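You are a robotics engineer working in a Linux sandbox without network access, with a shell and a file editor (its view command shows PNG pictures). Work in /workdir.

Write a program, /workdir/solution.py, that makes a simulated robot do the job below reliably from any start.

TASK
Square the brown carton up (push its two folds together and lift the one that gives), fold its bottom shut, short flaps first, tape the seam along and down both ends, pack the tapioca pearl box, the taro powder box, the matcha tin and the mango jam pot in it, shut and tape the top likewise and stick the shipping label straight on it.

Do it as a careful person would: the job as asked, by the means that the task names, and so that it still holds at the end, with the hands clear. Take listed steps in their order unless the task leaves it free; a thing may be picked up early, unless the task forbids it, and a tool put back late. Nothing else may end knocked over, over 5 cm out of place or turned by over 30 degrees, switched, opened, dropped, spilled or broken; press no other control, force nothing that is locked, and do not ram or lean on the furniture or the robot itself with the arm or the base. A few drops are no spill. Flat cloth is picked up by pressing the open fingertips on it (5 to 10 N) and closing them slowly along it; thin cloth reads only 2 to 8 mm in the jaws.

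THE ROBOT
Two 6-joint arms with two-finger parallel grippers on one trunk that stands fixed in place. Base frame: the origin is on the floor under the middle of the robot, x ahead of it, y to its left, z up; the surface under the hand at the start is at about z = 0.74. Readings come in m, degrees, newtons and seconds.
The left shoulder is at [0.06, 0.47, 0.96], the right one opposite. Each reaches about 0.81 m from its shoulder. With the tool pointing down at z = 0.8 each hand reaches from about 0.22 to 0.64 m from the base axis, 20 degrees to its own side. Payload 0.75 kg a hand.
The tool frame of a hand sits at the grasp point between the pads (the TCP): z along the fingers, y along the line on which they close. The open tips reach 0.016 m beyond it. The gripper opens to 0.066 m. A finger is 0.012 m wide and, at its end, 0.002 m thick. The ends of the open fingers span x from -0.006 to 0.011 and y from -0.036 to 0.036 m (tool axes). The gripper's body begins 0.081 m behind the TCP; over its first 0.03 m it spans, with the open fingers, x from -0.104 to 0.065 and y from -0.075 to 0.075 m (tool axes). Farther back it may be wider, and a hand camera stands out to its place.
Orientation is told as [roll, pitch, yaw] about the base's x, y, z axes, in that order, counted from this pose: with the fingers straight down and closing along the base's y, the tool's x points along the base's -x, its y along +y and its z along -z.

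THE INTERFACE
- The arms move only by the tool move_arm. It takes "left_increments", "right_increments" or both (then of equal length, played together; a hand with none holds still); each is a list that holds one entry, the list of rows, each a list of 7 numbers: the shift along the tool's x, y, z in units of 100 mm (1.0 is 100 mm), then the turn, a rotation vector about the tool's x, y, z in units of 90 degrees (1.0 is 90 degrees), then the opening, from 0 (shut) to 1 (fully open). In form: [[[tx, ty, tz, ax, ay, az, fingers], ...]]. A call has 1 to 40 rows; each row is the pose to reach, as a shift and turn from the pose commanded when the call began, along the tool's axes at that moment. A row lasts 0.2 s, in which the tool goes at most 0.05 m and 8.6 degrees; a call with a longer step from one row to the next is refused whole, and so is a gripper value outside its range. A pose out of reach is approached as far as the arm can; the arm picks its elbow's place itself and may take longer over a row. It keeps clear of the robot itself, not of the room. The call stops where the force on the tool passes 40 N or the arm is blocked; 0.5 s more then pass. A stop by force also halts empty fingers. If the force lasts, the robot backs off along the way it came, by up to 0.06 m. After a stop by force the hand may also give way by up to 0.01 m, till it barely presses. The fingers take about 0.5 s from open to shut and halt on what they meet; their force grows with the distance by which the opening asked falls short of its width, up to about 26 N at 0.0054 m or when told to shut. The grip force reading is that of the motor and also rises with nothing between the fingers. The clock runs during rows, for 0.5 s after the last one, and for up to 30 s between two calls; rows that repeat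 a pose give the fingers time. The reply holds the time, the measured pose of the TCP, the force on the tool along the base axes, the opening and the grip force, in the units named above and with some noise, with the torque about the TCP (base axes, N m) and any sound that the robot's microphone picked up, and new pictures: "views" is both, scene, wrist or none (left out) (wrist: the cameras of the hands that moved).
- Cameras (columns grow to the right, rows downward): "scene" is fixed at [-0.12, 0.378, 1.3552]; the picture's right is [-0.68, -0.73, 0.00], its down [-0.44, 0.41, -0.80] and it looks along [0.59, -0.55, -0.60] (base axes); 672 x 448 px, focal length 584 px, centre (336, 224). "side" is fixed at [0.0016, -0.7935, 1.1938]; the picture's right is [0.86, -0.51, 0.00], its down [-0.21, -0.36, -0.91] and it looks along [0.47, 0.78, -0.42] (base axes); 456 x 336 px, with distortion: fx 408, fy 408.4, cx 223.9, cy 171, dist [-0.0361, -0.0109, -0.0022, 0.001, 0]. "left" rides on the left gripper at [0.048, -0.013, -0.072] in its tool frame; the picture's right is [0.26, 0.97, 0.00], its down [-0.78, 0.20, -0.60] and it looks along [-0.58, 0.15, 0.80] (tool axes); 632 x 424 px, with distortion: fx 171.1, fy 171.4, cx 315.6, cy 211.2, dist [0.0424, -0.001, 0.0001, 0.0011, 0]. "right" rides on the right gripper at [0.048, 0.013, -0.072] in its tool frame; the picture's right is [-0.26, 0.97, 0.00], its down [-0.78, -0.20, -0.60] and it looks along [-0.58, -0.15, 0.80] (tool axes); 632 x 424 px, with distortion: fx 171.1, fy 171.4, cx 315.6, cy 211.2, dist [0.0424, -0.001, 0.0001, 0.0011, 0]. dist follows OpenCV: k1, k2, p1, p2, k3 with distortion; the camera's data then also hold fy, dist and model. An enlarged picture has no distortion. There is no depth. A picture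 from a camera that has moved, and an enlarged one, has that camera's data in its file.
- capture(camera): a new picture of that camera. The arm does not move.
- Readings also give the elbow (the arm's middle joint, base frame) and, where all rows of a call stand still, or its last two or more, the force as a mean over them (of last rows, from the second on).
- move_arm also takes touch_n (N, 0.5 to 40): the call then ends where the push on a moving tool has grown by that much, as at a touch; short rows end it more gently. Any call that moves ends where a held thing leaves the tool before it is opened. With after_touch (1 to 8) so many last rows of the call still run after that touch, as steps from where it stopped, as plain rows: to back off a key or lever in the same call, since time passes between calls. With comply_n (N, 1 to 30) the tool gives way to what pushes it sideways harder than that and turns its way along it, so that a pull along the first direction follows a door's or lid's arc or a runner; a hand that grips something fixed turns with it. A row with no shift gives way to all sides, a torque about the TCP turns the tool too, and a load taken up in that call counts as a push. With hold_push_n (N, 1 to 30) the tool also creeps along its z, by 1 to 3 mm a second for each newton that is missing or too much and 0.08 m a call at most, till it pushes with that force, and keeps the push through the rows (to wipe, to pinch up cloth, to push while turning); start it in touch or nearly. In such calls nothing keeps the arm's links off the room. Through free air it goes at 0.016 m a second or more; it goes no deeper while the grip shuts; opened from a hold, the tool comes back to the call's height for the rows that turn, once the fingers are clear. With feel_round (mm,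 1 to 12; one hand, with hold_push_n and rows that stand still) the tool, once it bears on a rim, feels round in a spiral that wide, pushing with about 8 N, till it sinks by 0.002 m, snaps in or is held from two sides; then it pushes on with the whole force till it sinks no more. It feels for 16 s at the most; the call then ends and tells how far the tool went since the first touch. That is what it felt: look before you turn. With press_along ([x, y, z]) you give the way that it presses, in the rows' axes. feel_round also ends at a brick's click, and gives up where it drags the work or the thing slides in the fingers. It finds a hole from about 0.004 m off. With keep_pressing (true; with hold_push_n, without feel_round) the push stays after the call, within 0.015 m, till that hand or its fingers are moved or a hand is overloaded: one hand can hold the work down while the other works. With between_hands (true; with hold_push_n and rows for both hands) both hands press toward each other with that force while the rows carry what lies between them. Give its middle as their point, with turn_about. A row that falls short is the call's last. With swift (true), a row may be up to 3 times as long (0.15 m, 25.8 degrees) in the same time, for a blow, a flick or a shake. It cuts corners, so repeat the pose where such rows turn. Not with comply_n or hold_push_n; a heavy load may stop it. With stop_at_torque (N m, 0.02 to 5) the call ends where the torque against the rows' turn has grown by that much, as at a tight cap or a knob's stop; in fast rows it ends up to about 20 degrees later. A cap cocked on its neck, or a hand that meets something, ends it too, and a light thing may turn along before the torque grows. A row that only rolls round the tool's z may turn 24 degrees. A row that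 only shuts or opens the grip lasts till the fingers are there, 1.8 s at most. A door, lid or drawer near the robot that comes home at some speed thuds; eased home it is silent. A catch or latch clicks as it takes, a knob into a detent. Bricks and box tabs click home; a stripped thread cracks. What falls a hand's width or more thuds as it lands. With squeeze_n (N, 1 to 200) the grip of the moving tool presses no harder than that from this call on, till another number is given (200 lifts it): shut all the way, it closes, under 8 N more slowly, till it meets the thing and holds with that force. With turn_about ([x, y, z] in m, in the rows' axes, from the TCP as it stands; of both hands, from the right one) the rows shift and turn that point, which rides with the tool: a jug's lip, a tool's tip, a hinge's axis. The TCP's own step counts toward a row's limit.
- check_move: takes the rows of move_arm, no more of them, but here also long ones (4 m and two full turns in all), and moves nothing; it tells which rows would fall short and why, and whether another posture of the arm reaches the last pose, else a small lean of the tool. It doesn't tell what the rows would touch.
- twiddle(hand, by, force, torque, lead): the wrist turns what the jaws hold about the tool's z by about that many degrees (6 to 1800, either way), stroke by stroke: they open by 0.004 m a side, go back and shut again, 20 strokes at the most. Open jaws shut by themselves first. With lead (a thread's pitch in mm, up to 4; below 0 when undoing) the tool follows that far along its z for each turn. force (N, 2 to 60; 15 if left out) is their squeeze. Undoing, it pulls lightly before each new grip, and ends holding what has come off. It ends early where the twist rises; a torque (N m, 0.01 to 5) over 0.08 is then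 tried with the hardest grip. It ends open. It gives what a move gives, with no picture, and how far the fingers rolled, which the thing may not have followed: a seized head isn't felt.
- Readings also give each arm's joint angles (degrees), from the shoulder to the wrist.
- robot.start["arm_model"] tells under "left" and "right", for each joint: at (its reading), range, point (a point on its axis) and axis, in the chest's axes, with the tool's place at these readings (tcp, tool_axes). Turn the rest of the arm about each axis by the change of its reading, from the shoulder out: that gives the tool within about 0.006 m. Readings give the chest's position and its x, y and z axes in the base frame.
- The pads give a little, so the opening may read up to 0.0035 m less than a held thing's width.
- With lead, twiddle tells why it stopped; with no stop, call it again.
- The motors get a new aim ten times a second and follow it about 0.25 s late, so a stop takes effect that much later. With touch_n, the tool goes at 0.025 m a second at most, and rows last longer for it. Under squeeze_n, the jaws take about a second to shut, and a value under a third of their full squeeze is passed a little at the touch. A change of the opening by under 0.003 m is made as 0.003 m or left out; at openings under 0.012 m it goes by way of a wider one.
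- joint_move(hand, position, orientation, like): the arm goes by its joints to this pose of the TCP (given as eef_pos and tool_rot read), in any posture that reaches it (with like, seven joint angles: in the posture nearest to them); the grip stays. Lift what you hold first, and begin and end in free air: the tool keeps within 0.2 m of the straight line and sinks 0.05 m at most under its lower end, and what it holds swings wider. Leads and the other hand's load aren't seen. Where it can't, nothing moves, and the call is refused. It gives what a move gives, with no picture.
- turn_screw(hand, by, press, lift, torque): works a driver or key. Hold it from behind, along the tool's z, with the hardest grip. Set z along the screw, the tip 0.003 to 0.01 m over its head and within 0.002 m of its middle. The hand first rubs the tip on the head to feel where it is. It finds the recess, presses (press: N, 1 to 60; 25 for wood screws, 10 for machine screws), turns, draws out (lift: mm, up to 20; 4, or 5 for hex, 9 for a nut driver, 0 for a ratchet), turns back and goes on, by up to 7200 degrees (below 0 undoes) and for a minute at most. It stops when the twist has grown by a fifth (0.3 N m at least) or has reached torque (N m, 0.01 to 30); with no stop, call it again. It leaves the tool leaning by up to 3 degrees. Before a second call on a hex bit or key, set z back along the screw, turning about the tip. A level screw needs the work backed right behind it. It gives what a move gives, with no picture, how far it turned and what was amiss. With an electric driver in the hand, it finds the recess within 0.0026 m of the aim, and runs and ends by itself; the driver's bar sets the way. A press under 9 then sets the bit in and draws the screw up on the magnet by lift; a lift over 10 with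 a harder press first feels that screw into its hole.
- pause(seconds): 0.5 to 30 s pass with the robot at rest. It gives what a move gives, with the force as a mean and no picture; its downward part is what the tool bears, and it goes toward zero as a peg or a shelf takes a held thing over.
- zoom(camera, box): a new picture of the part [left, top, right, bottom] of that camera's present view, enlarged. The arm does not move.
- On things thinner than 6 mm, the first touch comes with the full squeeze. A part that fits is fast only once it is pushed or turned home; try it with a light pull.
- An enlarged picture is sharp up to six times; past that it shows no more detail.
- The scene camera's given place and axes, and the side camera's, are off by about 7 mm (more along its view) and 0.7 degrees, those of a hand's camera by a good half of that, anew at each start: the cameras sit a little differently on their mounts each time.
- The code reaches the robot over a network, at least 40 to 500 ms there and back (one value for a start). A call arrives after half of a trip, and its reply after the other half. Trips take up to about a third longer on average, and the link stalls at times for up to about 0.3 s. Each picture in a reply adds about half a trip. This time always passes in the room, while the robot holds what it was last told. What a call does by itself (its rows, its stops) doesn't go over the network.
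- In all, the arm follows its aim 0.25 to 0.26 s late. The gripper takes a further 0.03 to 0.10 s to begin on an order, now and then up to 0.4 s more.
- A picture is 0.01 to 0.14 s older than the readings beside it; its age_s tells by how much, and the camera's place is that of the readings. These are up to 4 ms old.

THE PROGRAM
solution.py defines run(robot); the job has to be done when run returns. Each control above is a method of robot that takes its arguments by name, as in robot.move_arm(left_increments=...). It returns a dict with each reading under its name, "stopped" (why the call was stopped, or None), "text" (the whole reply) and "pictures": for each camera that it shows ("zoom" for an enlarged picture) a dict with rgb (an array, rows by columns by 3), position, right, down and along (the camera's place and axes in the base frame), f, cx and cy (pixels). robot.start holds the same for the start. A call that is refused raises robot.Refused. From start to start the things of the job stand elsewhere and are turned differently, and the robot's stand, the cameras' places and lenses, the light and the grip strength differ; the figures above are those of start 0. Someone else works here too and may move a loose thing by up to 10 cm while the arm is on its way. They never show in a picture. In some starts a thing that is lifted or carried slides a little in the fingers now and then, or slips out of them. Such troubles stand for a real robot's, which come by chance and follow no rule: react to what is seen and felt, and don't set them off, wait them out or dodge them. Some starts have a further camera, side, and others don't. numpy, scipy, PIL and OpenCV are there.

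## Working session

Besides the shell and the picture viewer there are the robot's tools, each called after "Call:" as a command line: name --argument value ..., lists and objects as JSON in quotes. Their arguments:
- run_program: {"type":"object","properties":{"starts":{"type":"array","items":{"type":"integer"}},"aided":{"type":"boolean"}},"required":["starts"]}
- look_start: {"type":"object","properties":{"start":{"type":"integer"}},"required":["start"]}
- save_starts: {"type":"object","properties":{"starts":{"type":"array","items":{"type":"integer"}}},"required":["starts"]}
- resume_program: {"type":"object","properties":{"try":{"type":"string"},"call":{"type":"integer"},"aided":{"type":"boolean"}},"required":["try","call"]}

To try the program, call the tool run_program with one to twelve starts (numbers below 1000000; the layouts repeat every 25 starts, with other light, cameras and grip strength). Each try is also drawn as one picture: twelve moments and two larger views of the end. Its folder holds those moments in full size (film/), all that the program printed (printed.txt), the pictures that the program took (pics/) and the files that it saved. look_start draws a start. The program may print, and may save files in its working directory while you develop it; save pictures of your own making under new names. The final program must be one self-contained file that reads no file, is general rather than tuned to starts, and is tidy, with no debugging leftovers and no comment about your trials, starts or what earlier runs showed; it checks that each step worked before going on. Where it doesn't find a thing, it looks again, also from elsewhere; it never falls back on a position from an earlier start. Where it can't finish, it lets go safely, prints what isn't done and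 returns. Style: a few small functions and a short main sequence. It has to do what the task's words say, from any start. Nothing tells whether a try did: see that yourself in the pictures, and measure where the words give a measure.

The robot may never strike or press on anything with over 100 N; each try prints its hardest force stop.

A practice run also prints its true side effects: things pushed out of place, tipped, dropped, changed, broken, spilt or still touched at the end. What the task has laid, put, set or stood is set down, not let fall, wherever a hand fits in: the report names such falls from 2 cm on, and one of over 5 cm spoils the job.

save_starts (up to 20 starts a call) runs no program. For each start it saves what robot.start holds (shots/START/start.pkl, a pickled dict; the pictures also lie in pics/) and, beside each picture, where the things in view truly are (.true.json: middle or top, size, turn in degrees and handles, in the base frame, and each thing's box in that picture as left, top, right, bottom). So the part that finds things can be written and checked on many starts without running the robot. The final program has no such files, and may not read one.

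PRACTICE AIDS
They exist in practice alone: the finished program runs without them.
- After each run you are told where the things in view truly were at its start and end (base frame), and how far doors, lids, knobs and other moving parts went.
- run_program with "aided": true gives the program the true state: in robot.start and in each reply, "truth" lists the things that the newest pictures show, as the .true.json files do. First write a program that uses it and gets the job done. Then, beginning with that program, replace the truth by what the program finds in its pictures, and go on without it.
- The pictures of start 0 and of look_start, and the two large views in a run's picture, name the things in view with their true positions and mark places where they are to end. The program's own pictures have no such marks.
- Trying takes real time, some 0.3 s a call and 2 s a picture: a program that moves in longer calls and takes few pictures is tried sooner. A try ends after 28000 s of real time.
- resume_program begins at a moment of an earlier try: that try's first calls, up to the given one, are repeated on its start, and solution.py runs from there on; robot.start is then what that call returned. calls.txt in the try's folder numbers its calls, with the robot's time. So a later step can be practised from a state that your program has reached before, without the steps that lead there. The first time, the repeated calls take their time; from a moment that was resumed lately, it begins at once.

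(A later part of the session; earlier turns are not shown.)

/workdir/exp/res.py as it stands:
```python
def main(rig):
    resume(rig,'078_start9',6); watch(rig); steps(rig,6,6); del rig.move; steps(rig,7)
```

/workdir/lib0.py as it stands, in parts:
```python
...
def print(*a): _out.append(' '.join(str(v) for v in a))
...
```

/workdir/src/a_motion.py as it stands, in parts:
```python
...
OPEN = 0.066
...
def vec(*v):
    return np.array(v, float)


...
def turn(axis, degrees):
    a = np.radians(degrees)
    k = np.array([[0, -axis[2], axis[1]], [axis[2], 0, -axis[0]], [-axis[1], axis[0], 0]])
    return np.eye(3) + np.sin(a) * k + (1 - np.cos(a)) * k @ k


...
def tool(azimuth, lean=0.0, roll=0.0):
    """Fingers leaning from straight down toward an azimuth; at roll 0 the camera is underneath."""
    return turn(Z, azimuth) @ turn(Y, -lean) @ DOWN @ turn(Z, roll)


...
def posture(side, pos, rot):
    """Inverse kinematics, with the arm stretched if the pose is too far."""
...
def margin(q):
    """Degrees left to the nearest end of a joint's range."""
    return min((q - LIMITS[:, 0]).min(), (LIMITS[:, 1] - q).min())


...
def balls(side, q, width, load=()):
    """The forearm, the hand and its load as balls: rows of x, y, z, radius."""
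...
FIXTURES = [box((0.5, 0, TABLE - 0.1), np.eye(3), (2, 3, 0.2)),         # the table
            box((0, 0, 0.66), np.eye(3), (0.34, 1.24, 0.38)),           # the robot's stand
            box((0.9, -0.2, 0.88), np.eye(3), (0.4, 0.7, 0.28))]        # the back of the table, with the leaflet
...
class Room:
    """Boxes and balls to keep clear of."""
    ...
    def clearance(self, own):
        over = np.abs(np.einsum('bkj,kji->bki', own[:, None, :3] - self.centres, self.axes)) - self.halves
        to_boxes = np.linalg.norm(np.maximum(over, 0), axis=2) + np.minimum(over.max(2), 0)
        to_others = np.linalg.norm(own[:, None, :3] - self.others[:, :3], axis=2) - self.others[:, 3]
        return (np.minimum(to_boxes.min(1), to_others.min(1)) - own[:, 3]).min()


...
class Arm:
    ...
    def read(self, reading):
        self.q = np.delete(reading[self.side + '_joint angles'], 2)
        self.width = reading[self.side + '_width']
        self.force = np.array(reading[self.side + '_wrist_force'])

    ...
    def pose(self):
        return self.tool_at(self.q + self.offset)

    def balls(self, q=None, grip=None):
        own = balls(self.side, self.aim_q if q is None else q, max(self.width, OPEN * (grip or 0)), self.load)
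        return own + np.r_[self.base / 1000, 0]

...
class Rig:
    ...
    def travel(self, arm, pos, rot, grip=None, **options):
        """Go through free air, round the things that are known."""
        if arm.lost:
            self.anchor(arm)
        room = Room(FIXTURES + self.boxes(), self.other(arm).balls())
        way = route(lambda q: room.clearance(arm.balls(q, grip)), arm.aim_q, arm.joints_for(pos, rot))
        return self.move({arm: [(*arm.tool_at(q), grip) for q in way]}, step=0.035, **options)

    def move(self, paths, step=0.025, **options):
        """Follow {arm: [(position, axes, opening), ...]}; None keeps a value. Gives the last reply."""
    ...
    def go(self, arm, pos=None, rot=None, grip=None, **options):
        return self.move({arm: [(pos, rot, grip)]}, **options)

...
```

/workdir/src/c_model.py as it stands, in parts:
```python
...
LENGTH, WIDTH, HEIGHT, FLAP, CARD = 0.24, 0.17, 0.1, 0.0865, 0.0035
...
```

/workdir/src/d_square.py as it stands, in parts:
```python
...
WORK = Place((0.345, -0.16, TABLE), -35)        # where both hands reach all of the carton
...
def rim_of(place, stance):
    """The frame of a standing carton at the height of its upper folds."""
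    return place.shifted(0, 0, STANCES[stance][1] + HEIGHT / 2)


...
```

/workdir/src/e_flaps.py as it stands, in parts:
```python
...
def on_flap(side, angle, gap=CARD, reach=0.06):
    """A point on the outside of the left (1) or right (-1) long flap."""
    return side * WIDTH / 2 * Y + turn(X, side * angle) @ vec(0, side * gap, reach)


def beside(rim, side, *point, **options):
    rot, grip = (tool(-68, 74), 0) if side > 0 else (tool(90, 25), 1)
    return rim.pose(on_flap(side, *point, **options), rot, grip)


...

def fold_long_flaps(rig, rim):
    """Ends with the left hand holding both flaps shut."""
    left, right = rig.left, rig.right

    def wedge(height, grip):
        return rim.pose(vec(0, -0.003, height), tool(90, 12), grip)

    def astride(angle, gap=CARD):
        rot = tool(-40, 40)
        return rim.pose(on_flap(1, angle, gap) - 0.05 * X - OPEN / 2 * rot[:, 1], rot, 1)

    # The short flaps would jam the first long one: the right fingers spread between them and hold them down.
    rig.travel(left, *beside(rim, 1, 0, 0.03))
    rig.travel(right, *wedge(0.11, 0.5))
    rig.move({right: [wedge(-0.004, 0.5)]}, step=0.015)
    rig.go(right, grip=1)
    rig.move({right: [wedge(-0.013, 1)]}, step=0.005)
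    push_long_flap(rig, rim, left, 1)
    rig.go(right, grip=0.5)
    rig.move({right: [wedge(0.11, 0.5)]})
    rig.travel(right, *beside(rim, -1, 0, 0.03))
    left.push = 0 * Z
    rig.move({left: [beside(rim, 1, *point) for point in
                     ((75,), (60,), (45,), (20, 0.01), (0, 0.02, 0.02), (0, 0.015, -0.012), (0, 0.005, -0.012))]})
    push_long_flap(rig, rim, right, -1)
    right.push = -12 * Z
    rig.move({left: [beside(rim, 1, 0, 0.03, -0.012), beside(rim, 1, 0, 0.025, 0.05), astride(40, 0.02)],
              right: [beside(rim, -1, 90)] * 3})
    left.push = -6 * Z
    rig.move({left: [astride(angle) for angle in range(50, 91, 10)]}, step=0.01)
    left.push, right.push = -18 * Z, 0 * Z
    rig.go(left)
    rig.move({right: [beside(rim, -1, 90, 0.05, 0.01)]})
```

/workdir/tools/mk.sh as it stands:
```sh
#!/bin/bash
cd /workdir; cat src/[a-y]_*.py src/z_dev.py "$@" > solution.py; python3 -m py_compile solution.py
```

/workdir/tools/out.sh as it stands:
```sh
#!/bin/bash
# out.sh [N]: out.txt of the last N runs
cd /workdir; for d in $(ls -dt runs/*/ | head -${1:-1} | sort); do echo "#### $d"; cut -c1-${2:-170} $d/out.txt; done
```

View /workdir/tmp/m1.png

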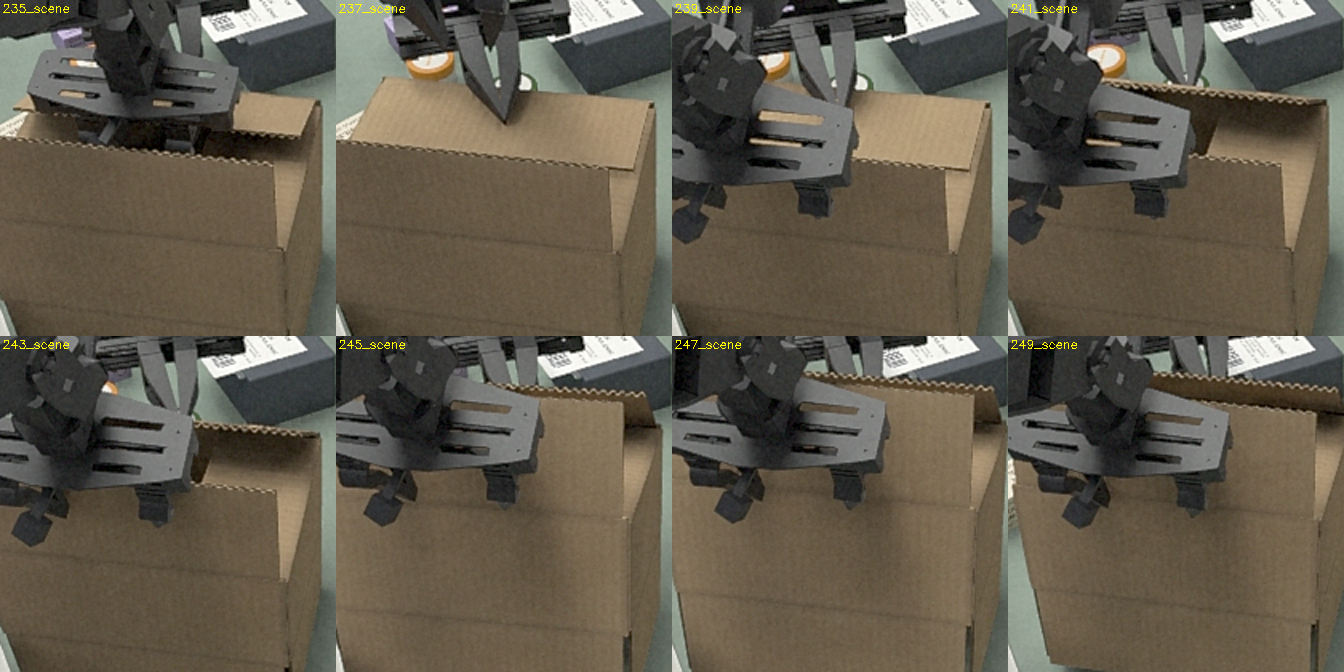

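```bash
cd /workdir && cat tools/dev.py; cat > tmp/z2.py <<'E'
exec(open('/workdir/tools/dev.py').read())
for st in('on its flaps','upright'):
  rim=rim_of(WORK,st)
  for az in(-90,-80,-68,-55):
    for lean in(30,35,40,45,55):
      s=''
      for roll in(90,-90):
        rot=tool(az,lean,roll); up=rot[:,1]*np.sign(rot[2,1])
        ms=[]
        for ang,r in((0,.06),(45,.055),(90,.043)):
            q=posture('left',*rim.pose(on_flap(1,ang,reach=r)-up*OPEN/2,rot)[:2]); ms.append(round(margin(q)))
        s+=f' | {roll} {ms} {q.round().astype(int)}'
      print(st[:4],az,lean,(up*OPEN*1e3).round(),s)
E
python3 tmp/z2.py
```

```text
import sys,glob,pickle,json
src=''.join(open(f).read() for f in sorted(glob.glob('/workdir/src/[a-y]_*.py')))
exec(compile(src,'src','exec'))
np.set_printoptions(precision=3, suppress=True, linewidth=200)
def getlog(run): return pickle.load(open(f'/workdir/runs/{run}/log.pkl','rb'))
def loadpic(f):
    c=json.load(open(f.replace('.png','.json')))
    for k in('position','right','down','along'): c[k]=np.array(c[k])
    c['rgb']=cv2.imread(f)[...,::-1].copy(); return c
on i -90 30 [ -0. -57.  33.]  | 90 [-9, -9, -9] [  51   66   11   29   93 -160] | -90 [-9, -9, -9] [51 66 11 29 93 20]
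on i -90 35 [ -0. -54.  38.]  | 90 [-9, -9, -9] [  50   67   11   34   91 -161] | -90 [-9, -9, -9] [50 67 11 34 91 19]
on i -90 40 [ -0. -51.  42.]  | 90 [-9, -9, -9] [  49   68   11   39   89 -163] | -90 [-9, -9, -9] [49 68 11 39 89 17]
on i -90 45 [ -0. -47.  47.]  | 90 [-9, -9, -9] [  48   69   11   44   88 -164] | -90 [-9, -9, -9] [48 69 11 44 88 16]
on i -90 55 [ -0. -38.  54.]  | 90 [-9, -9, -9] [  46   72   11   54   85 -169] | -90 [-9, -9, -9] [46 72 11 54 85 11]
on i -80 30 [ 10. -56.  33.]  | 90 [-9, -9, -9] [  52   65   11   26   89 -150] | -90 [-9, -9, -9] [52 65 11 26 89 30]
on i -80 35 [  9. -53.  38.]  | 90 [-9, -9, -3] [  51   63   17   31   83 -153] | -90 [-9, -9, -3] [51 63 17 31 83 27]
on i -80 40 [  9. -50.  42.]  | 90 [7, 1, 11] [  50   58   31   37   75 -160] | -90 [7, 1, 11] [50 58 31 37 75 20]
on i -80 45 [  8. -46.  47.]  | 90 [11, 13, 9] [  49   56   38   43   71 -166] | -90 [15, 13, 14] [49 56 38 43 71 14]
on i -80 55 [  7. -37.  54.]  | 90 [1, 2, -2] [  47   54   47   57   66 -177] | -90 [21, 18, 16] [47 54 47 57 66  3]
on i -68 30 [ 21. -53.  33.]  | 90 [14, 8, 17] [  54   52   37   24   72 -143] | -90 [14, 8, 17] [54 52 37 24 72 37]
on i -68 35 [ 20. -50.  38.]  | 90 [23, 20, 21] [  53   49   45   29   65 -148] | -90 [23, 20, 21] [53 49 45 29 65 32]
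on i -68 40 [ 19. -47.  42.]  | 90 [21, 24, 21] [  52   47   52   36   59 -154] | -90 [28, 25, 23] [52 47 52 36 59 26]
on i -68 45 [ 17. -43.  47.]  | 90 [15, 18, 14] [  51   46   57   43   55 -161] | -90 [30, 27, 24] [51 46 57 43 55 19]
on i -68 55 [ 14. -35.  54.]  | 90 [2, 3, -2] [  49   45   65   60   50 -177] | -90 [31, 28, 25] [49 45 65 60 50  3]
on i -55 30 [ 33. -47.  33.]  | 90 [29, 25, 25] [  56   45   50   19   60 -130] | -90 [29, 25, 25] [56 45 50 19 60 50]
on i -55 35 [ 31. -44.  38.]  | 90 [33, 30, 28] [  55   42   58   24   53 -135] | -90 [33, 30, 28] [55 42 58 24 53 45]
on i -55 40 [ 29. -41.  42.]  | 90 [32, 32, 30] [  54   40   64   31   46 -142] | -90 [35, 32, 30] [54 40 64 31 46 38]
on i -55 45 [ 27. -38.  47.]  | 90 [25, 29, 24] [  54   39   69   40   40 -151] | -90 [37, 33, 31] [54 39 69 40 40 29]
on i -55 55 [ 22. -31.  54.]  | 90 [6, 8, 1] [  52   39   77   64   34 -174] | -90 [36, 32, 29] [52 39 77 64 34  6]
upri -90 30 [ -0. -57.  33.]  | 90 [-9, -9, -9] [  51   73   11   29   87 -163] | -90 [-9, -9, -9] [51 73 11 29 87 17]
upri -90 35 [ -0. -54.  38.]  | 90 [-9, -9, -9] [  50   74   11   34   85 -165] | -90 [-9, -9, -9] [50 74 11 34 85 15]
upri -90 40 [ -0. -51.  42.]  | 90 [-9, -9, -9] [  49   76   11   39   83 -167] | -90 [-9, -9, -9] [49 76 11 39 83 13]
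upri -90 45 [ -0. -47.  47.]  | 90 [-6, -9, -9] [  48   77   11   44   82 -170] | -90 [-6, -9, -9] [48 77 11 44 82 10]
upri -90 55 [ -0. -38.  54.]  | 90 [-5, -4, -10] [  46   80   11   55   80 -175] | -90 [3, -4, -10] [46 80 11 55 80  5]
upri -80 30 [ 10. -56.  33.]  | 90 [11, 2, 4] [  52   66   27   27   75 -157] | -90 [11, 2, 4] [52 66 27 27 75 23]
upri -80 35 [  9. -53.  38.]  | 90 [11, 10, 7] [  51   63   35   34   69 -163] | -90 [15, 10, 7] [51 63 35 34 69 17]
upri -80 40 [  9. -50.  42.]  | 90 [6, 9, 7] [  50   61   40   40   65 -168] | -90 [16, 12, 9] [50 61 40 40 65 12]
upri -80 45 [  8. -46.  47.]  | 90 [1, 4, 1] [  49   61   44   47   63 -174] | -90 [16, 13, 9] [49 61 44 47 63  6]
upri -80 55 [  7. -37.  54.]  | 90 [0, -2, 1] [ 47  62  49  61  61 174] | -90 [16, 13, 8] [47 62 49 61 61 -6]
upri -68 30 [ 21. -53.  33.]  | 90 [22, 17, 15] [  54   55   47   26   60 -149] | -90 [22, 17, 15] [54 55 47 26 60 31]
upri -68 35 [ 20. -50.  38.]  | 90 [18, 20, 16] [  53   54   53   33   54 -155] | -90 [24, 20, 16] [53 54 53 33 54 25]
upri -68 40 [ 19. -47.  42.]  | 90 [12, 15, 12] [  52   53   57   41   50 -163] | -90 [25, 21, 17] [52 53 57 41 50 17]
upri -68 45 [ 17. -43.  47.]  | 90 [5, 7, 4] [  51   52   61   50   47 -171] | -90 [25, 22, 18] [51 52 61 50 47  9]
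upri -68 55 [ 14. -35.  54.]  | 90 [1, -1, 4] [ 49  53  66  68  46 171] | -90 [24, 21, 17] [49 53 66 68 46 -9]
upri -55 30 [ 33. -47.  33.]  | 90 [28, 24, 20] [  56   50   58   22   49 -135] | -90 [28, 24, 20] [56 50 58 22 49 45]
upri -55 35 [ 31. -44.  38.]  | 90 [29, 26, 22] [  55   48   64   29   42 -142] | -90 [29, 26, 22] [55 48 64 29 42 38]
upri -55 40 [ 29. -41.  42.]  | 90 [23, 27, 23] [  54   47   69   39   37 -152] | -90 [31, 27, 23] [54 47 69 39 37 28]
upri -55 45 [ 27. -38.  47.]  | 90 [13, 16, 12] [  54   47   73   51   33 -163] | -90 [31, 27, 23] [54 47 73 51 33 17]
upri -55 55 [ 22. -31.  54.]  | 90 [1, 0, 7] [ 52  47  78  80  31 168] | -90 [31, 27, 23] [ 52  47  78  80  31 -12]
```

```bash
cd /workdir && python3 - <<'E'
s=open('src/e_flaps.py').read()
i=s.index("def beside(")
s=s[:i]+'''def fold_long_flaps(rig, rim):
    """Ends with the left hand holding both flaps shut."""
    left, right = rig.left, rig.right

    def wedge(height, grip):
        return rim.pose(vec(0, -0.003, height), tool(90, 12), grip)

    def on_left(angle, gap=CARD):
        """One finger is on the flap; once that is shut, the other one is on the wall below."""
        rot = tool(-68, 40, -90)
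        tip = on_flap(1, angle, gap, min(0.06, 0.042 + (90 - angle) / 1500))
        return rim.pose(tip - 0.015 * X - OPEN / 2 * rot[:, 1] * np.sign(rot[2, 1]), rot, 1)

    def on_right(*point):
        return rim.pose(on_flap(-1, *point) - 0.025 * X, tool(90, 25), 1)

    def astride(angle, gap=CARD):
        rot = tool(-40, 40)
        return rim.pose(on_flap(1, angle, gap) - 0.05 * X - OPEN / 2 * rot[:, 1], rot, 1)

    def push(side, angle):
        return rim.axes @ turn(X, side * angle) @ Y * -side * 7.5

    # Short flaps that stand a little high jam the long ones: the right fingers spread between them and bear down.
    rig.travel(left, *on_left(0, 0.03))
    rig.travel(right, *wedge(0.11, 0.5))
    rig.move({right: [wedge(-0.004, 0.5)]}, step=0.015)
    rig.go(right, grip=1)
    rig.move({right: [wedge(-0.013, 1)], left: [on_left(0)]}, step=0.008)
    for angle in (15, 30, 50):
        left.push, right.push = push(1, angle), push(-1, 0) * np.cos(np.radians(angle))
        rig.move({left: [on_left(angle)], right: [wedge(-0.013, 1)]}, step=0.008)
    right.push = 0 * Z
    rig.go(right, grip=0.5)
    rig.move({right: [wedge(0.11, 0.5)]})
    rig.travel(right, *on_right(0, 0.03))
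    left.push = -12 * Z
    rig.move({left: [on_left(angle) for angle in range(60, 91, 10)], right: [on_right(0, 0.02)] * 4}, step=0.01)
    rig.move({right: [on_right(0)]}, step=0.008)
    for angle in (20, 40, 60, 80, 88):
        left.push, right.push = push(1, 0) * np.cos(np.radians(angle)) - 12 * Z, push(-1, angle)
        rig.move({left: [on_left(90)], right: [on_right(angle)]}, step=0.008)
    left.push, right.push = 0 * Z, -12 * Z
    rig.move({left: [on_left(70), on_left(45, 0.015), astride(40, 0.02)], right: [on_right(90)] * 3})
    left.push = -6 * Z
    rig.move({left: [astride(angle) for angle in range(50, 91, 10)]}, step=0.01)
    left.push, right.push = -18 * Z, 0 * Z
    rig.go(left)
    rig.move({right: [on_right(90, 0.05, 0.01)]})
'''
open('src/e_flaps.py','w').write(s)
E
cat > tmp/z2.py <<'E'
exec(open('/workdir/tools/dev.py').read())
rim=rim_of(WORK,'on its flaps')
def B(side,p): return balls(side,posture(side,*p[:2]),OPEN)
def on_left(angle, gap=CARD):
    rot = tool(-68, 40, -90)
    tip = on_flap(1, angle, gap, min(0.06, 0.042 + (90 - angle) / 1500))
    return rim.pose(tip - 0.015 * X - OPEN / 2 * rot[:, 1] * np.sign(rot[2, 1]), rot, 1)
def astride(angle, gap=CARD):
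    rot = tool(-40, 40)
    return rim.pose(on_flap(1, angle, gap) - 0.05 * X - OPEN / 2 * rot[:, 1], rot, 1)
def on_right(*point): return rim.pose(on_flap(-1, *point) - 0.025 * X, tool(90, 25), 1)
def gap(l,r): return round(1e3*Room(FIXTURES[:1],B('right',r)).clearance(B('left',l)))
for a in(0,30,50,60): print(a,[gap(on_left(a),rim.pose(vec(0,-.003,h),tool(90,12))) for h in(-.013,.02,.06,.11)])
print([gap(on_left(90),on_right(a)) for a in(0,40,60,80,90)], [gap(astride(a),on_right(90)) for a in(40,60,80,90)])
E
python3 tmp/z2.py
```

```text
0 [11, 23, 38, 69]
30 [-12, 1, 19, 58]
50 [-14, -7, 20, 47]
60 [-17, -6, 24, 44]
[129, 91, 70, 52, 44] [15, 2, -6, -8]
```

```bash
cd /workdir && cat >> tmp/z2.py <<'E'
def pair(l,r):
    a,b=B('left',l),B('right',r); d=np.linalg.norm(a[:,None,:3]-b[:,:3],axis=2)-a[:,3:]-b[:,3]
    return tuple(int(v) for v in np.unravel_index(d.argmin(),d.shape)),round(d.min()*1e3)
W=rim.pose(vec(0,-.003,-.013),tool(90,12))
for dx in(-.06,-.045,-.03,0,.03,.05):
    print(dx,[pair((on_left(a)[0]+rim.axes@X*dx,on_left(a)[1]),W) for a in(0,30,50)], round(margin(posture('left',on_left(50)[0]+rim.axes@X*dx,on_left(50)[1]))))
E
python3 tmp/z2.py | tail -6
```

```text
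-0.06 [((9, 4), 51), ((9, 4), 38), ((9, 4), 38)] 41
-0.045 [((9, 4), 39), ((9, 4), 24), ((9, 4), 24)] 38
-0.03 [((9, 4), 28), ((9, 4), 11), ((9, 4), 10)] 35
0 [((9, 4), 11), ((9, 4), -12), ((9, 4), -14)] 28
0.03 [((9, 4), 6), ((9, 4), -21), ((0, 4), -25)] 17
0.05 [((9, 4), 11), ((9, 4), -13), ((0, 4), -22)] -9
```

```bash
cd /workdir && python3 - <<'E'
s=open('src/e_flaps.py').read()
s=s.replace("tip - 0.015 * X - OPEN","tip - 0.05 * X - OPEN")
s=s.replace("""    def on_right(*point):
        return rim.pose(on_flap(-1, *point) - 0.025 * X, tool(90, 25), 1)""","""    def on_right(*point, along=-0.055):
        return rim.pose(on_flap(-1, *point) + along * X, tool(90, 25), 1)""")
s=s.replace("""    rig.move({left: [on_left(70), on_left(45, 0.015), astride(40, 0.02)], right: [on_right(90)] * 3})""","""    rig.move({left: [on_left(70), on_left(45, 0.015), astride(40, 0.02)], right: [on_right(90, along=0.02)] * 3})""")
s=s.replace("on_right(90, 0.05, 0.01)","on_right(90, 0.05, 0.01, along=0.02)")
open('src/e_flaps.py','w').write(s)
E
tools/mk.sh exp/res.py
```

```text
(no output)
```

Call:
resume_program --try "078_start9" --call 163 --aided true

```text
start 9: the program ran to its end; ended at 572 s after 69 calls; force stops 0; side effects: parcel front bottom is still touched; parcel gun is still touched; picture: runs/081_start9/film.png
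truly, at the start (base frame, m): brown carton middle [0.39, -0.105, 0.742], turned -90.0 degrees; tapioca pearl box middle [0.25, 0.088, 0.76], turned -162.0 degrees; brown carton inside top [0.345, -0.105, 0.828], turned -90.0 degrees; taro powder box middle [0.399, 0.269, 0.758], turned 6.0 degrees; matcha tin middle [0.445, 0.09, 0.76], turned -90.0 degrees; mango jam pot middle [0.379, 0.181, 0.76], turned -120.0 degrees; shipping label middle [0.555, 0.14, 0.815], turned -90.0 degrees; brown carton left bottom flap middle [0.3, -0.07, 0.749], turned to 0.0 degrees (shut 90.0, open 0.0); brown carton front bottom flap middle [0.296, -0.105, 0.742], turned to 0.0 degrees (shut 90.0, open 0.0); brown carton left wall middle [0.39, -0.07, 0.749], turned to 2.0 degrees (shut 90.0, open 0.0); label feeder middle [0.581, 0.14, 0.777], turned -90.0 degrees; brown carton back bottom flap middle [0.296, -0.275, 0.752], turned to 0.0 degrees (shut 90.0, open 0.0); brown carton left top flap middle [0.48, -0.07, 0.749], turned to 0.0 degrees (shut 90.0, open 0.0); brown carton back wall middle [0.39, -0.275, 0.752], turned to 178.0 degrees (shut 90.0, open 0.0); brown carton front top flap middle [0.484, -0.105, 0.742], turned to 0.0 degrees (shut 90.0, open 0.0); brown carton right bottom flap middle [0.3, -0.31, 0.745], turned to -0.0 degrees (shut 90.0, open 0.0)
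truly, at the end (base frame, m): brown carton middle [0.426, -0.109, 0.876], turned 152.0 degrees; tapioca pearl box middle [0.25, 0.088, 0.76], turned -162.0 degrees; taro powder box middle [0.399, 0.269, 0.758], turned 6.0 degrees; matcha tin middle [0.445, 0.09, 0.76], turned -90.0 degrees; mango jam pot middle [0.379, 0.181, 0.76], turned -120.0 degrees; shipping label middle [0.555, 0.14, 0.815], turned -90.0 degrees; brown carton right bottom flap middle [0.32, -0.149, 0.923], turned to 90.0 degrees (shut 90.0, open 0.0); brown carton right wall middle [0.281, -0.13, 0.876], turned to 92.1 degrees (shut 90.0, open 0.0); red tape gun middle [0.454, -0.626, 0.88], turned 1.0 degrees; brown carton front bottom flap middle [0.406, -0.147, 0.927], turned to 90.3 degrees (shut 90.0, open 0.0); brown carton back bottom flap middle [0.367, -0.235, 0.953], turned to 53.2 degrees (shut 90.0, open 0.0); brown carton right top flap middle [0.281, -0.13, 0.786], turned to 1.1 degrees (shut 90.0, open 0.0); brown carton back wall middle [0.351, -0.265, 0.876], turned to 87.9 degrees (shut 90.0, open 0.0); brown carton left bottom flap middle [0.457, -0.225, 0.923], turned to 90.0 degrees (shut 90.0, open 0.0); brown carton front top flap middle [0.427, -0.108, 0.783], turned to -1.0 degrees (shut 90.0, open 0.0); brown carton back top flap middle [0.351, -0.264, 0.783], turned to 1.7 degrees (shut 90.0, open 0.0)
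truly, parts that move: brown carton left bottom flap turns from 90 (shut) to 0 (open) degrees: 0 at the start, 0 to 91.6 on the way, 90 at the end; brown carton front bottom flap turns from 90 (shut) to 0 (open) degrees: 0 at the start, -1.1 to 90.3 on the way, 90.3 at the end; brown carton left wall turns from 90 (shut) to 0 (open) degrees: 2 at the start, 2 to 92.1 on the way, 92.1 at the end; brown carton back bottom flap turns from 90 (shut) to 0 (open) degrees: 0 at the start, -0.5 to 90.3 on the way, 53.2 at the end; brown carton left top flap turns from 90 (shut) to 0 (open) degrees: 0 at the start, 0 to 0 on the way, 0 at the end; brown carton back wall turns from 90 (shut) to 0 (open) degrees: 178 at the start, 87.9 to 178 on the way, 87.9 at the end; brown carton front top flap turns from 90 (shut) to 0 (open) degrees: 0 at the start, -1 to 8 on the way, -1 at the end; brown carton right bottom flap turns from 90 (shut) to 0 (open) degrees: -0 at the start, -0 to 90 on the way, 90 at the end
```

```bash
cd /workdir && tools/out.sh
```

```text
#### runs/081_start9/
== 6 fold_long at call 163
[165] travel [ 344. -164.  145.] lbf=86 rbf=82 rw=90 | l[-1  1 -1]
[167] travel [ 344. -164.  145.] lbf=86 rbf=82 rw=90 | r[-1 -1 -1]
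[171] carton [ 345 -158  -35   91   82   -1   82    0    0    0    2   -1] sh 0.97 err [1.9 5.6 0.1] lbf=86 rbf=82 rw=90  0s
[173] travel [ 344. -164.  145.] lbf=86 rbf=82 rw=90 | l[ 1  0 -1]
[175] travel [ 344. -164.  145.] lbf=86 rbf=82 rw=90 | r[ 0  0 -2]
[177] fold_long_fl [ 343. -164.  145.] lbf=86 rbf=82 rw=90 | r[ 0 -1 -4]
[179] go [ 342. -163.  145.] lbf=85 rbf=82 rw=90 | r[ 0 -1 -5]
[181] fold_long_fl [ 344. -162.  145.] lbf=90 rbf=86 rw=90 | r[ 1  0 -1] l[ 3  3 -3]
[183] fold_long_fl [ 343. -160.  146.] fbf=21 lbf=91 rbf=88 rw=90 | l[ 1  1 -3] r[ 1  2 -4]
[185] fold_long_fl [ 343. -160.  146.] fbf=34 lbf=91 rbf=88 rw=90 | l[ 0  0 -3] r[ 1  2 -4]
[187] fold_long_fl [ 344. -160.  146.] fbf=51 lbf=92 rbf=88 rw=90 | l[ 4  1 -2] r[ 0  2 -5]
[189] go [ 336. -166.  148.] btf=3 fbf=50 lbf=88 rbf=87 rw=90 | r[-1  0 -6]
[191] fold_long_fl [ 334. -168.  149.] btf=3 fbf=50 lbf=88 rbf=87 rw=90 | r[ 1  1 -2]
[193] travel [ 334. -168.  149.] btf=4 fbf=50 lbf=88 rbf=87 rw=90 | r[ 1  1 -2]
[195] fold_long_fl [ 338. -160.  149.] fbf=90 ftf=6 lbf=90 rbf=90 rw=90 | l[-5 -3 -3] r[ 1  1 -3]
[197] fold_long_fl [ 339. -159.  149.] bbf=7 fbf=90 ftf=7 lbf=90 rbf=90 rw=90 | r[-1 -1 -5]
[199] fold_long_fl [ 339. -158.  149.] bbf=29 fbf=90 ftf=7 lbf=90 rbf=90 rw=90 | l[-4 -1 -3] r[ 1  1 -6]
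[201] fold_long_fl [ 339. -158.  149.] bbf=48 fbf=90 ftf=7 lbf=90 rbf=90 rw=90 | l[-4 -1 -2] r[-1  1 -7]
[203] fold_long_fl [ 339. -158.  149.] bbf=65 fbf=90 ftf=7 lbf=90 rbf=90 rw=90 | l[-4  0 -3] r[-2 -1 -7]
[205] fold_long_fl [ 339. -158.  149.] bbf=88 fbf=90 ftf=7 lbf=90 rbf=90 rw=90 | l[-3  0 -3] r[-3 -2 -7]
[207] fold_long_fl [ 340. -157.  149.] bbf=90 fbf=90 ftf=8 lbf=90 rbf=90 rw=90 | l[-2  0 -3] r[-3 -2 -2]
[209] fold_long_fl [ 390. -184.  152.] bbf=90 fbf=53 lbf=90 rbf=90 rw=92 | l[ 0  0 -3] r[-9  8  1]
[211] fold_long_fl [ 390. -184.  152.] bbf=90 fbf=90 lbf=90 rbf=90 rw=92 | l[9 5 3]
[213] go [ 389. -185.  152.] bbf=90 fbf=90 lbf=90 rbf=90 rw=92 | l[8 5 2]
[215] fold_long_fl [ 389. -186.  152.] bbf=53 fbf=90 lbf=90 rbf=90 rw=92 | r[-2 -1 -2]
== end at call 215
== 7 tape at call 215
[224] carton [ 391 -183  -28   92   90   90   90   90   -1    0    1    1] sh 0.73 err [2.2 3.8 0.5] bbf=53 fbf=90 lbf=90 rbf=90 rw=92 TOUR 4s
[227] tape g [ 370 -644    1] sh 0.63 err [6.  3.  0.3]   0s
Traceback (most recent call last):
  File "solution.py", line 1587, in run
  File "solution.py", line 1604, in main
  File "solution.py", line 1581, in steps
  File "solution.py", line 1487, in tape
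  File "solution.py", line 1358, in tape_seam
  File "solution.py", line 302, in travel
  File "solution.py", line 172, in route
<run_path>.Failed: a pose is out of reach
```

```bash
cd /workdir && python3 - <<'E'
s=open('src/e_flaps.py').read()
s=s.replace("""    def on_right(*point, along=-0.055):
        return rim.pose(on_flap(-1, *point) + along * X, tool(90, 25), 1)""","""    def on_right(*point):
        return rim.pose(on_flap(-1, *point) - 0.02 * X, tool(90, 25), 1)""")
s=s.replace(", along=0.02","")
s=s.replace("on_flap(1, angle, gap) - 0.05 * X - OPEN","on_flap(1, angle, gap) - 0.07 * X - OPEN")
s=s.replace("for angle in (15, 30, 50):","for angle in (15, 35, 60):").replace("for angle in range(60, 91, 10)], right: [on_right(0, 0.02)] * 4}","for angle in (70, 80, 90)], right: [on_right(0, 0.02)] * 3}")
open('src/e_flaps.py','w').write(s)
E
tools/mk.sh exp/res.py
```

```text
(no output)
```

Call:
resume_program --try "078_start9" --call 163 --aided true

```text
start 9: the program ran to its end; ended at 1264 s after 349 calls; force stops 1, the hardest at 49 N; side effects: none; picture: runs/082_start9/film.png
truly, at the start (base frame, m): brown carton middle [0.39, -0.105, 0.742], turned -90.0 degrees; tapioca pearl box middle [0.25, 0.088, 0.76], turned -162.0 degrees; brown carton inside top [0.345, -0.105, 0.828], turned -90.0 degrees; taro powder box middle [0.399, 0.269, 0.758], turned 6.0 degrees; matcha tin middle [0.445, 0.09, 0.76], turned -90.0 degrees; mango jam pot middle [0.379, 0.181, 0.76], turned -120.0 degrees; shipping label middle [0.555, 0.14, 0.815], turned -90.0 degrees; brown carton left bottom flap middle [0.3, -0.07, 0.749], turned to 0.0 degrees (shut 90.0, open 0.0); brown carton front bottom flap middle [0.296, -0.105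, 0.742], turned to 0.0 degrees (shut 90.0, open 0.0); brown carton left wall middle [0.39, -0.07, 0.749], turned to 2.0 degrees (shut 90.0, open 0.0); label feeder middle [0.581, 0.14, 0.777], turned -90.0 degrees; brown carton back bottom flap middle [0.296, -0.275, 0.752], turned to 0.0 degrees (shut 90.0, open 0.0); brown carton left top flap middle [0.48, -0.07, 0.749], turned to 0.0 degrees (shut 90.0, open 0.0); brown carton back wall middle [0.39, -0.275, 0.752], turned to 178.0 degrees (shut 90.0, open 0.0); brown carton front top flap middle [0.484, -0.105, 0.742], turned to 0.0 degrees (shut 90.0, open 0.0); brown carton right bottom flap middle [0.3, -0.31, 0.745], turned to -0.0 degrees (shut 90.0, open 0.0)
truly, at the end (base frame, m): brown carton middle [0.324, -0.141, 0.792], turned -9.0 degrees; tapioca pearl box middle [0.371, -0.197, 0.767], turned 171.0 degrees; taro powder box middle [0.245, -0.248, 0.765], turned 168.0 degrees; matcha tin middle [0.358, -0.273, 0.768], turned -127.0 degrees; mango jam pot middle [0.263, -0.163, 0.768], turned -1.0 degrees; shipping label middle [0.555, 0.14, 0.815], turned -90.0 degrees; brown carton front top flap middle [0.324, -0.142, 0.886], turned to 1.2 degrees (shut 90.0, open 0.0); brown carton back top flap middle [0.298, -0.315, 0.886], turned to -3.3 degrees (shut 90.0, open 0.0); brown carton left top flap middle [0.232, -0.215, 0.85], turned to 75.4 degrees (shut 90.0, open 0.0); brown carton front bottom flap middle [0.318, -0.184, 0.742], turned to 90.0 degrees (shut 90.0, open 0.0); brown carton back wall middle [0.299, -0.313, 0.792], turned to 90.3 degrees (shut 90.0, open 0.0); brown carton left wall middle [0.191, -0.209, 0.792], turned to 89.7 degrees (shut 90.0, open 0.0); brown carton right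 top flap middle [0.391, -0.239, 0.85], turned to 75.4 degrees (shut 90.0, open 0.0); brown carton right bottom flap middle [0.389, -0.239, 0.745], turned to 89.7 degrees (shut 90.0, open 0.0); brown carton back bottom flap middle [0.305, -0.27, 0.742], turned to 90.0 degrees (shut 90.0, open 0.0); brown carton right wall middle [0.432, -0.245, 0.792], turned to 89.7 degrees (shut 90.0, open 0.0)
truly, parts that move: brown carton left bottom flap turns from 90 (shut) to 0 (open) degrees: 0 at the start, 0 to 93.7 on the way, 89.7 at the end; brown carton front bottom flap turns from 90 (shut) to 0 (open) degrees: 0 at the start, -1.1 to 90.5 on the way, 90 at the end; brown carton left wall turns from 90 (shut) to 0 (open) degrees: 2 at the start, 2 to 89.9 on the way, 89.7 at the end; brown carton back bottom flap turns from 90 (shut) to 0 (open) degrees: 0 at the start, -0.4 to 90.5 on the way, 90 at the end; brown carton left top flap turns from 90 (shut) to 0 (open) degrees: 0 at the start, -0.8 to 125.5 on the way, 75.4 at the end; brown carton back wall turns from 90 (shut) to 0 (open) degrees: 178 at the start, 90.1 to 178 on the way, 90.3 at the end; brown carton front top flap turns from 90 (shut) to 0 (open) degrees: 0 at the start, -1.8 to 13.4 on the way, 1.2 at the end; brown carton right bottom flap turns from 90 (shut) to 0 (open) degrees: -0 at the start, -0 to 93.9 on the way, 89.7 at the end
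```

```bash
cd /workdir && tools/out.sh
```

```text
#### runs/082_start9/
== 6 fold_long at call 163
[165] travel [ 344. -164.  145.] lbf=86 rbf=82 rw=90 | l[-1  1 -1]
[167] travel [ 344. -164.  145.] lbf=86 rbf=82 rw=90 | r[-1 -1 -1]
[171] carton [ 345 -158  -35   91   82   -1   82    0    0    0    2   -1] sh 0.97 err [1.9 5.6 0.1] lbf=86 rbf=82 rw=90  0s
[173] travel [ 344. -164.  145.] lbf=86 rbf=82 rw=90 | l[ 2  1 -2]
[175] travel [ 344. -164.  145.] lbf=86 rbf=82 rw=90 | r[-1  0 -3]
[177] fold_long_fl [ 344. -164.  145.] lbf=86 rbf=82 rw=90 | r[ 0 -1 -4]
[179] go [ 342. -163.  145.] lbf=86 rbf=82 rw=90 | r[ 0 -1 -5]
[181] fold_long_fl [ 344. -162.  145.] lbf=90 rbf=87 rw=90 | r[ 1  0 -1] l[ 4  2 -3]
[183] fold_long_fl [ 343. -159.  146.] fbf=20 lbf=91 rbf=88 rw=90 | l[ 1  1 -3] r[ 1  3 -3]
[185] fold_long_fl [ 342. -160.  146.] fbf=35 lbf=91 rbf=88 rw=90 | l[ 5  3 -4] r[ 0  3 -3]
[187] fold_long_fl [ 342. -162.  146.] fbf=56 lbf=92 rbf=88 rw=90 | l[ 9  4 -1] r[ 1  0 -4]
[189] go [ 338. -165.  146.] btf=3 fbf=56 lbf=88 rbf=88 rw=90 | r[-1  0 -6]
[191] fold_long_fl [ 332. -170.  148.] btf=3 fbf=55 lbf=88 rbf=88 rw=90 | r[ 1  1 -2]
[193] travel [ 332. -170.  148.] btf=3 fbf=55 lbf=88 rbf=88 rw=90 | r[-1 -2 -5]
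[195] fold_long_fl [ 337. -161.  148.] fbf=90 ftf=5 lbf=90 rbf=90 rw=90 | l[-4 -2 -3] r[ 0  0 -3]
[197] fold_long_fl [ 338. -160.  148.] bbf=6 fbf=90 ftf=6 lbf=90 rbf=90 rw=90 | r[ 0 -1 -5]
[199] fold_long_fl [ 338. -160.  148.] bbf=28 fbf=90 ftf=6 lbf=90 rbf=90 rw=90 | l[-4 -1 -4] r[ 1  2 -5]
[201] fold_long_fl [ 338. -160.  148.] bbf=47 fbf=90 ftf=6 lbf=90 rbf=90 rw=90 | l[-4 -1 -3] r[-1  1 -7]
[203] fold_long_fl [ 338. -160.  148.] bbf=65 fbf=90 ftf=6 lbf=90 rbf=90 rw=90 | l[-3 -1 -4] r[-2 -1 -7]
[205] fold_long_fl [ 339. -159.  148.] bbf=88 fbf=90 ftf=7 lbf=90 rbf=90 rw=90 | l[-3  0 -4] r[-3 -2 -8]
[207] fold_long_fl [ 340. -157.  148.] bbf=90 fbf=90 ftf=8 lbf=90 rbf=90 rw=90 | l[-1  1 -4] r[-2 -1 -2]
[209] fold_long_fl [ 341. -156.  148.] bbf=90 btf=-3 fbf=54 ftf=9 lbf=90 rbf=90 rw=90 | l[ 3  1 -3] r[-2  0  0]
[211] fold_long_fl [ 341. -156.  148.] bbf=90 btf=-3 fbf=90 ftf=9 lbf=90 rbf=90 rw=90 | l[9 4 3]
[213] go [ 341. -156.  148.] bbf=90 btf=-3 fbf=90 ftf=9 lbf=93 rbf=93 rw=90 | l[9 5 2]
[215] fold_long_fl [ 338. -158.  147.] bbf=90 fbf=90 ftf=7 lbf=94 rbf=94 rw=90 | r[-1 -1 -1]
== end at call 215
== 7 tape at call 215
[224] carton [ 339 -156  -33   90   90   91   90   91    0    0    0    0] sh 0.95 err [1.4 2.1 0.4] bbf=90 fbf=90 ftf=7 lbf=94 rbf=94 rw=90 TOUR 4s
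[227] tape g [ 370 -644    1] sh 0.68 err [6.  3.4 0.2]   0s
[235] TEXT heard: rip
[236] TEXT heard: rip, rip
[239] TEXT heard: rip, rip, rip, rip
[243] TEXT heard: rip, rip, rip, rip
[246] TEXT heard: rip
[247] TEXT heard: rip
[249] TEXT heard: snap
[249] rips [2, 4, 4, 2]
[258] tape g [ 369 -646    0] sh 0.72 err [ 5.6  3.3 -0. ]   0s
== 8 lay_on_end at call 258
[264] carton [ 335 -161  -32   90   90   90   90   90    0    0    1    0] sh 0.98 err [1.4 2.6 0.5] bbf=90 fbf=90 lbf=92 rbf=91 rw=90  0s
== 9 stand_carton at call 284
[290] carton [ 387 -171  -12   90    0   -1    1    0   90   90   90   90] sh 0.97 err [  3.    4.3 -89.1] bbf=90 fbf=90 lbf=90 ltf=4 rbf=90 rw=90  0s
== 10 pack_goods at call 298
[304] carton [ 349 -199  -26   92    0    3    0    0   90   90   90   90] sh 0.96 err [ 1.8  4.2 -0.4] bbf=90 fbf=90 lbf=90 rbf=90 rw=90  0s
[310] carton [ 349 -200  -26   92    0    3    0    0   90   90   90   90] sh 0.97 err [ 1.9  4.  -0.5] bbf=90 fbf=90 lbf=90 rbf=90 rw=90  0s
[314] tapioc [250  91  18] sh 0.95 err [0.5 3.2 0.2]   0s
[325] tapioc [319  33  30] sh 0.97 err [0.1 3.6 0.7]   0s
[329] tapioc [320  32  30] sh 0.87 err [1.1 3.1 0.7]   0s
[340] packed tapioca pearl box [ 414.6 -195.   -24.3] share 0.95
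[346] carton [ 349 -200  -26   92    0    3    0    0   90   90   90   90] sh 0.99 err [ 1.9  4.  -0.4] bbf=90 fbf=90 lbf=90 rbf=90 rw=90  0s
[350] matcha [446  95  -4] sh 0.96 err [ 1.1  4.6 -4.2]   0s
[361] matcha [299  16  -2] sh 0.90 err [ 1.   3.8 -2.1]   0s
[365] matcha [299  15  -9] sh 0.78 err [ 1.1  3.1 -8.5]   0s
[376] packed matcha tin [ 383.4 -258.9  -18.1] share 0.97
[382] carton [ 349 -199  -26   92    0    4    0    0   90   90   90   90] sh 0.99 err [ 2.3  4.4 -0.3] bbf=90 fbf=90 lbf=90 rbf=90 rw=90  0s
[386] mango  [378 185   2] sh 0.89 err [-1.   3.5  1.5]   0s
[397] mango  [296  16   1] sh 0.94 err [-0.3  3.3  0.6]   0s
[401] mango  [298  16   1] sh 0.90 err [1.5 3.5 1.3]   0s
[413] packed mango jam pot [ 315.1 -143.7  -23.3] share 0.69
[419] carton [ 349 -199  -26   92    0    2    0    0   90   90   90   90] sh 0.97 err [ 1.3  4.8 -0.5] bbf=90 fbf=90 lbf=90 rbf=90 rw=90  0s
[423] taro p [399 273   6] sh 0.89 err [-0.4  4.3  0.4]   0s
[434] taro p [319  18  29] sh 0.91 err [1.1 4.5 0.4]   0s
[438] taro p [319  16  30] sh 0.80 err [1.1 3.3 1.1]   0s
[450] packed taro powder box [ 283.  -207.8  -26.7] share 0.69
== 11 fold_short at call 450
[456] carton [ 349 -199  -27   93    0    3    0    0   90   90   90   90] sh 0.96 err [ 1.6  4.7 -0.6] bbf=90 fbf=90 lbf=90 rbf=90 rw=90  0s
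[473] carton [ 344 -159  -36   92    0    3    0    2   90   90   90   90] sh 0.94 err [ 2.2  5.1 -0.8] bbf=90 fbf=90 lbf=90 rbf=90 rw=90  0s
== 12 fold_long at call 495
[501] carton [ 343 -162  -36   92   82    2   82   -2   90   90   90   90] sh 0.94 err [ 2.8  3.9 -0.8] bbf=90 fbf=90 lbf=90 ltf=76 rbf=90 rtf=76 rw=90  0s
[512] STOP stopped in row 20 (right hand): the force on the tool passed its limit at 49 N (the readings are from after the stop); the commanded pose is now the m
Traceback (most recent call last):
  File "solution.py", line 1587, in run
  File "solution.py", line 1604, in main
  File "solution.py", line 1581, in steps
  File "solution.py", line 1482, in fold_long
  File "solution.py", line 1094, in fold_long_flaps
  File "solution.py", line 303, in travel
  File "solution.py", line 327, in move
  File "solution.py", line 339, in judge
<run_path>.Failed: an arm was stopped
```

```bash
cd /workdir && cat tools/trace.py; python3 tools/trace.py 082_start9 501 512; ls runs/082_start9/film
```

```text
# trace.py RUN first last : pose errors of each move
exec(open('/workdir/tools/dev.py').read())
for e in getlog(sys.argv[1]):
    if int(sys.argv[2])<=e['n']<=int(sys.argv[3]) and e['name']=='move_arm':
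        for s in('left','right'):
            if s+'_increments' in e['args']:
                a=e['arms'][s]; p,R=chain(s,a['q']+a['offset'])[2:]; p=p+a['base']/1000; tip=p+TIP*R[:,2]
                print(e['n'],s[0],'tip',np.round((tip-TABLE*Z)*1e3).astype(int),'err',np.round((p-a['aim'][0])*1e3).astype(int),np.round(np.degrees(rotvec(R@a['aim'][1].T))).astype(int),'push',np.round(a['push']).astype(int),'F',np.round(a['force']).astype(int),'w %.1f'%(a['width']*1e3))
502 l tip [377 -15 142] err [ 1  0 -1] [0 0 0] push [0 0 0] F [-4  4  1] w 66.0
503 r tip [ 341 -162  210] err [ 0  2 -4] [0 0 0] push [0 0 0] F [-2 -3 -2] w 33.0
504 r tip [ 339 -164   97] err [-3  0 -3] [0 0 0] push [0 0 0] F [1 1 3] w 33.0
505 r tip [ 340 -164   98] err [-2  0 -2] [0 0 0] push [0 0 0] F [-3 -2 13] w 52.0
506 l tip [364 -34 141] err [ 3  2 -1] [0 0 0] push [0 0 0] F [-3  4  1] w 66.0
506 r tip [ 340 -164   92] err [-2  0  1] [0 0 0] push [0 0 0] F [-3 -3 15] w 49.1
507 l tip [356 -43 140] err [ 5  6 -2] [0 0 0] push [-4 -6 -2] F [ 0 13  3] w 64.8
507 r tip [ 341 -162   91] err [0 2 0] [ 0 -1  1] push [4 6 0] F [-7 -9 11] w 49.0
508 l tip [365 -47 132] err [25 17 -1] [1 0 3] push [-4 -5 -4] F [ 2 16  5] w 64.6
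508 r tip [ 341 -163   91] err [-1  1  0] [ 0 -1  1] push [4 5 0] F [-7 -9 10] w 48.8
509 l tip [377 -52 113] err [47 27 -2] [1 0 5] push [-2 -3 -6] F [ 5 18 10] w 64.3
509 r tip [ 341 -163   91] err [-1  1  0] [ 0 -1  1] push [2 3 0] F [-6 -8 11] w 48.6
510 r tip [ 339 -162   87] err [-3  2 -4] [0 0 1] push [0 0 0] F [0 1 2] w 32.5
511 r tip [ 342 -165  213] err [ 0 -1 -1] [0 0 0] push [0 0 0] F [ 0  0 -2] w 32.6
512 r tip [ 211 -303  172] err [-46 -58   9] [-7  7  1] push [0 0 0] F [ 1  0 -3] w 65.6
00_449s.png
01_475s.png
02_487s.png
03_495s.png
04_508s.png
05_516s.png
06_526s.png
07_587s.png
08_733s.png
09_904s.png
10_1069s.png
11_1264s.png
```

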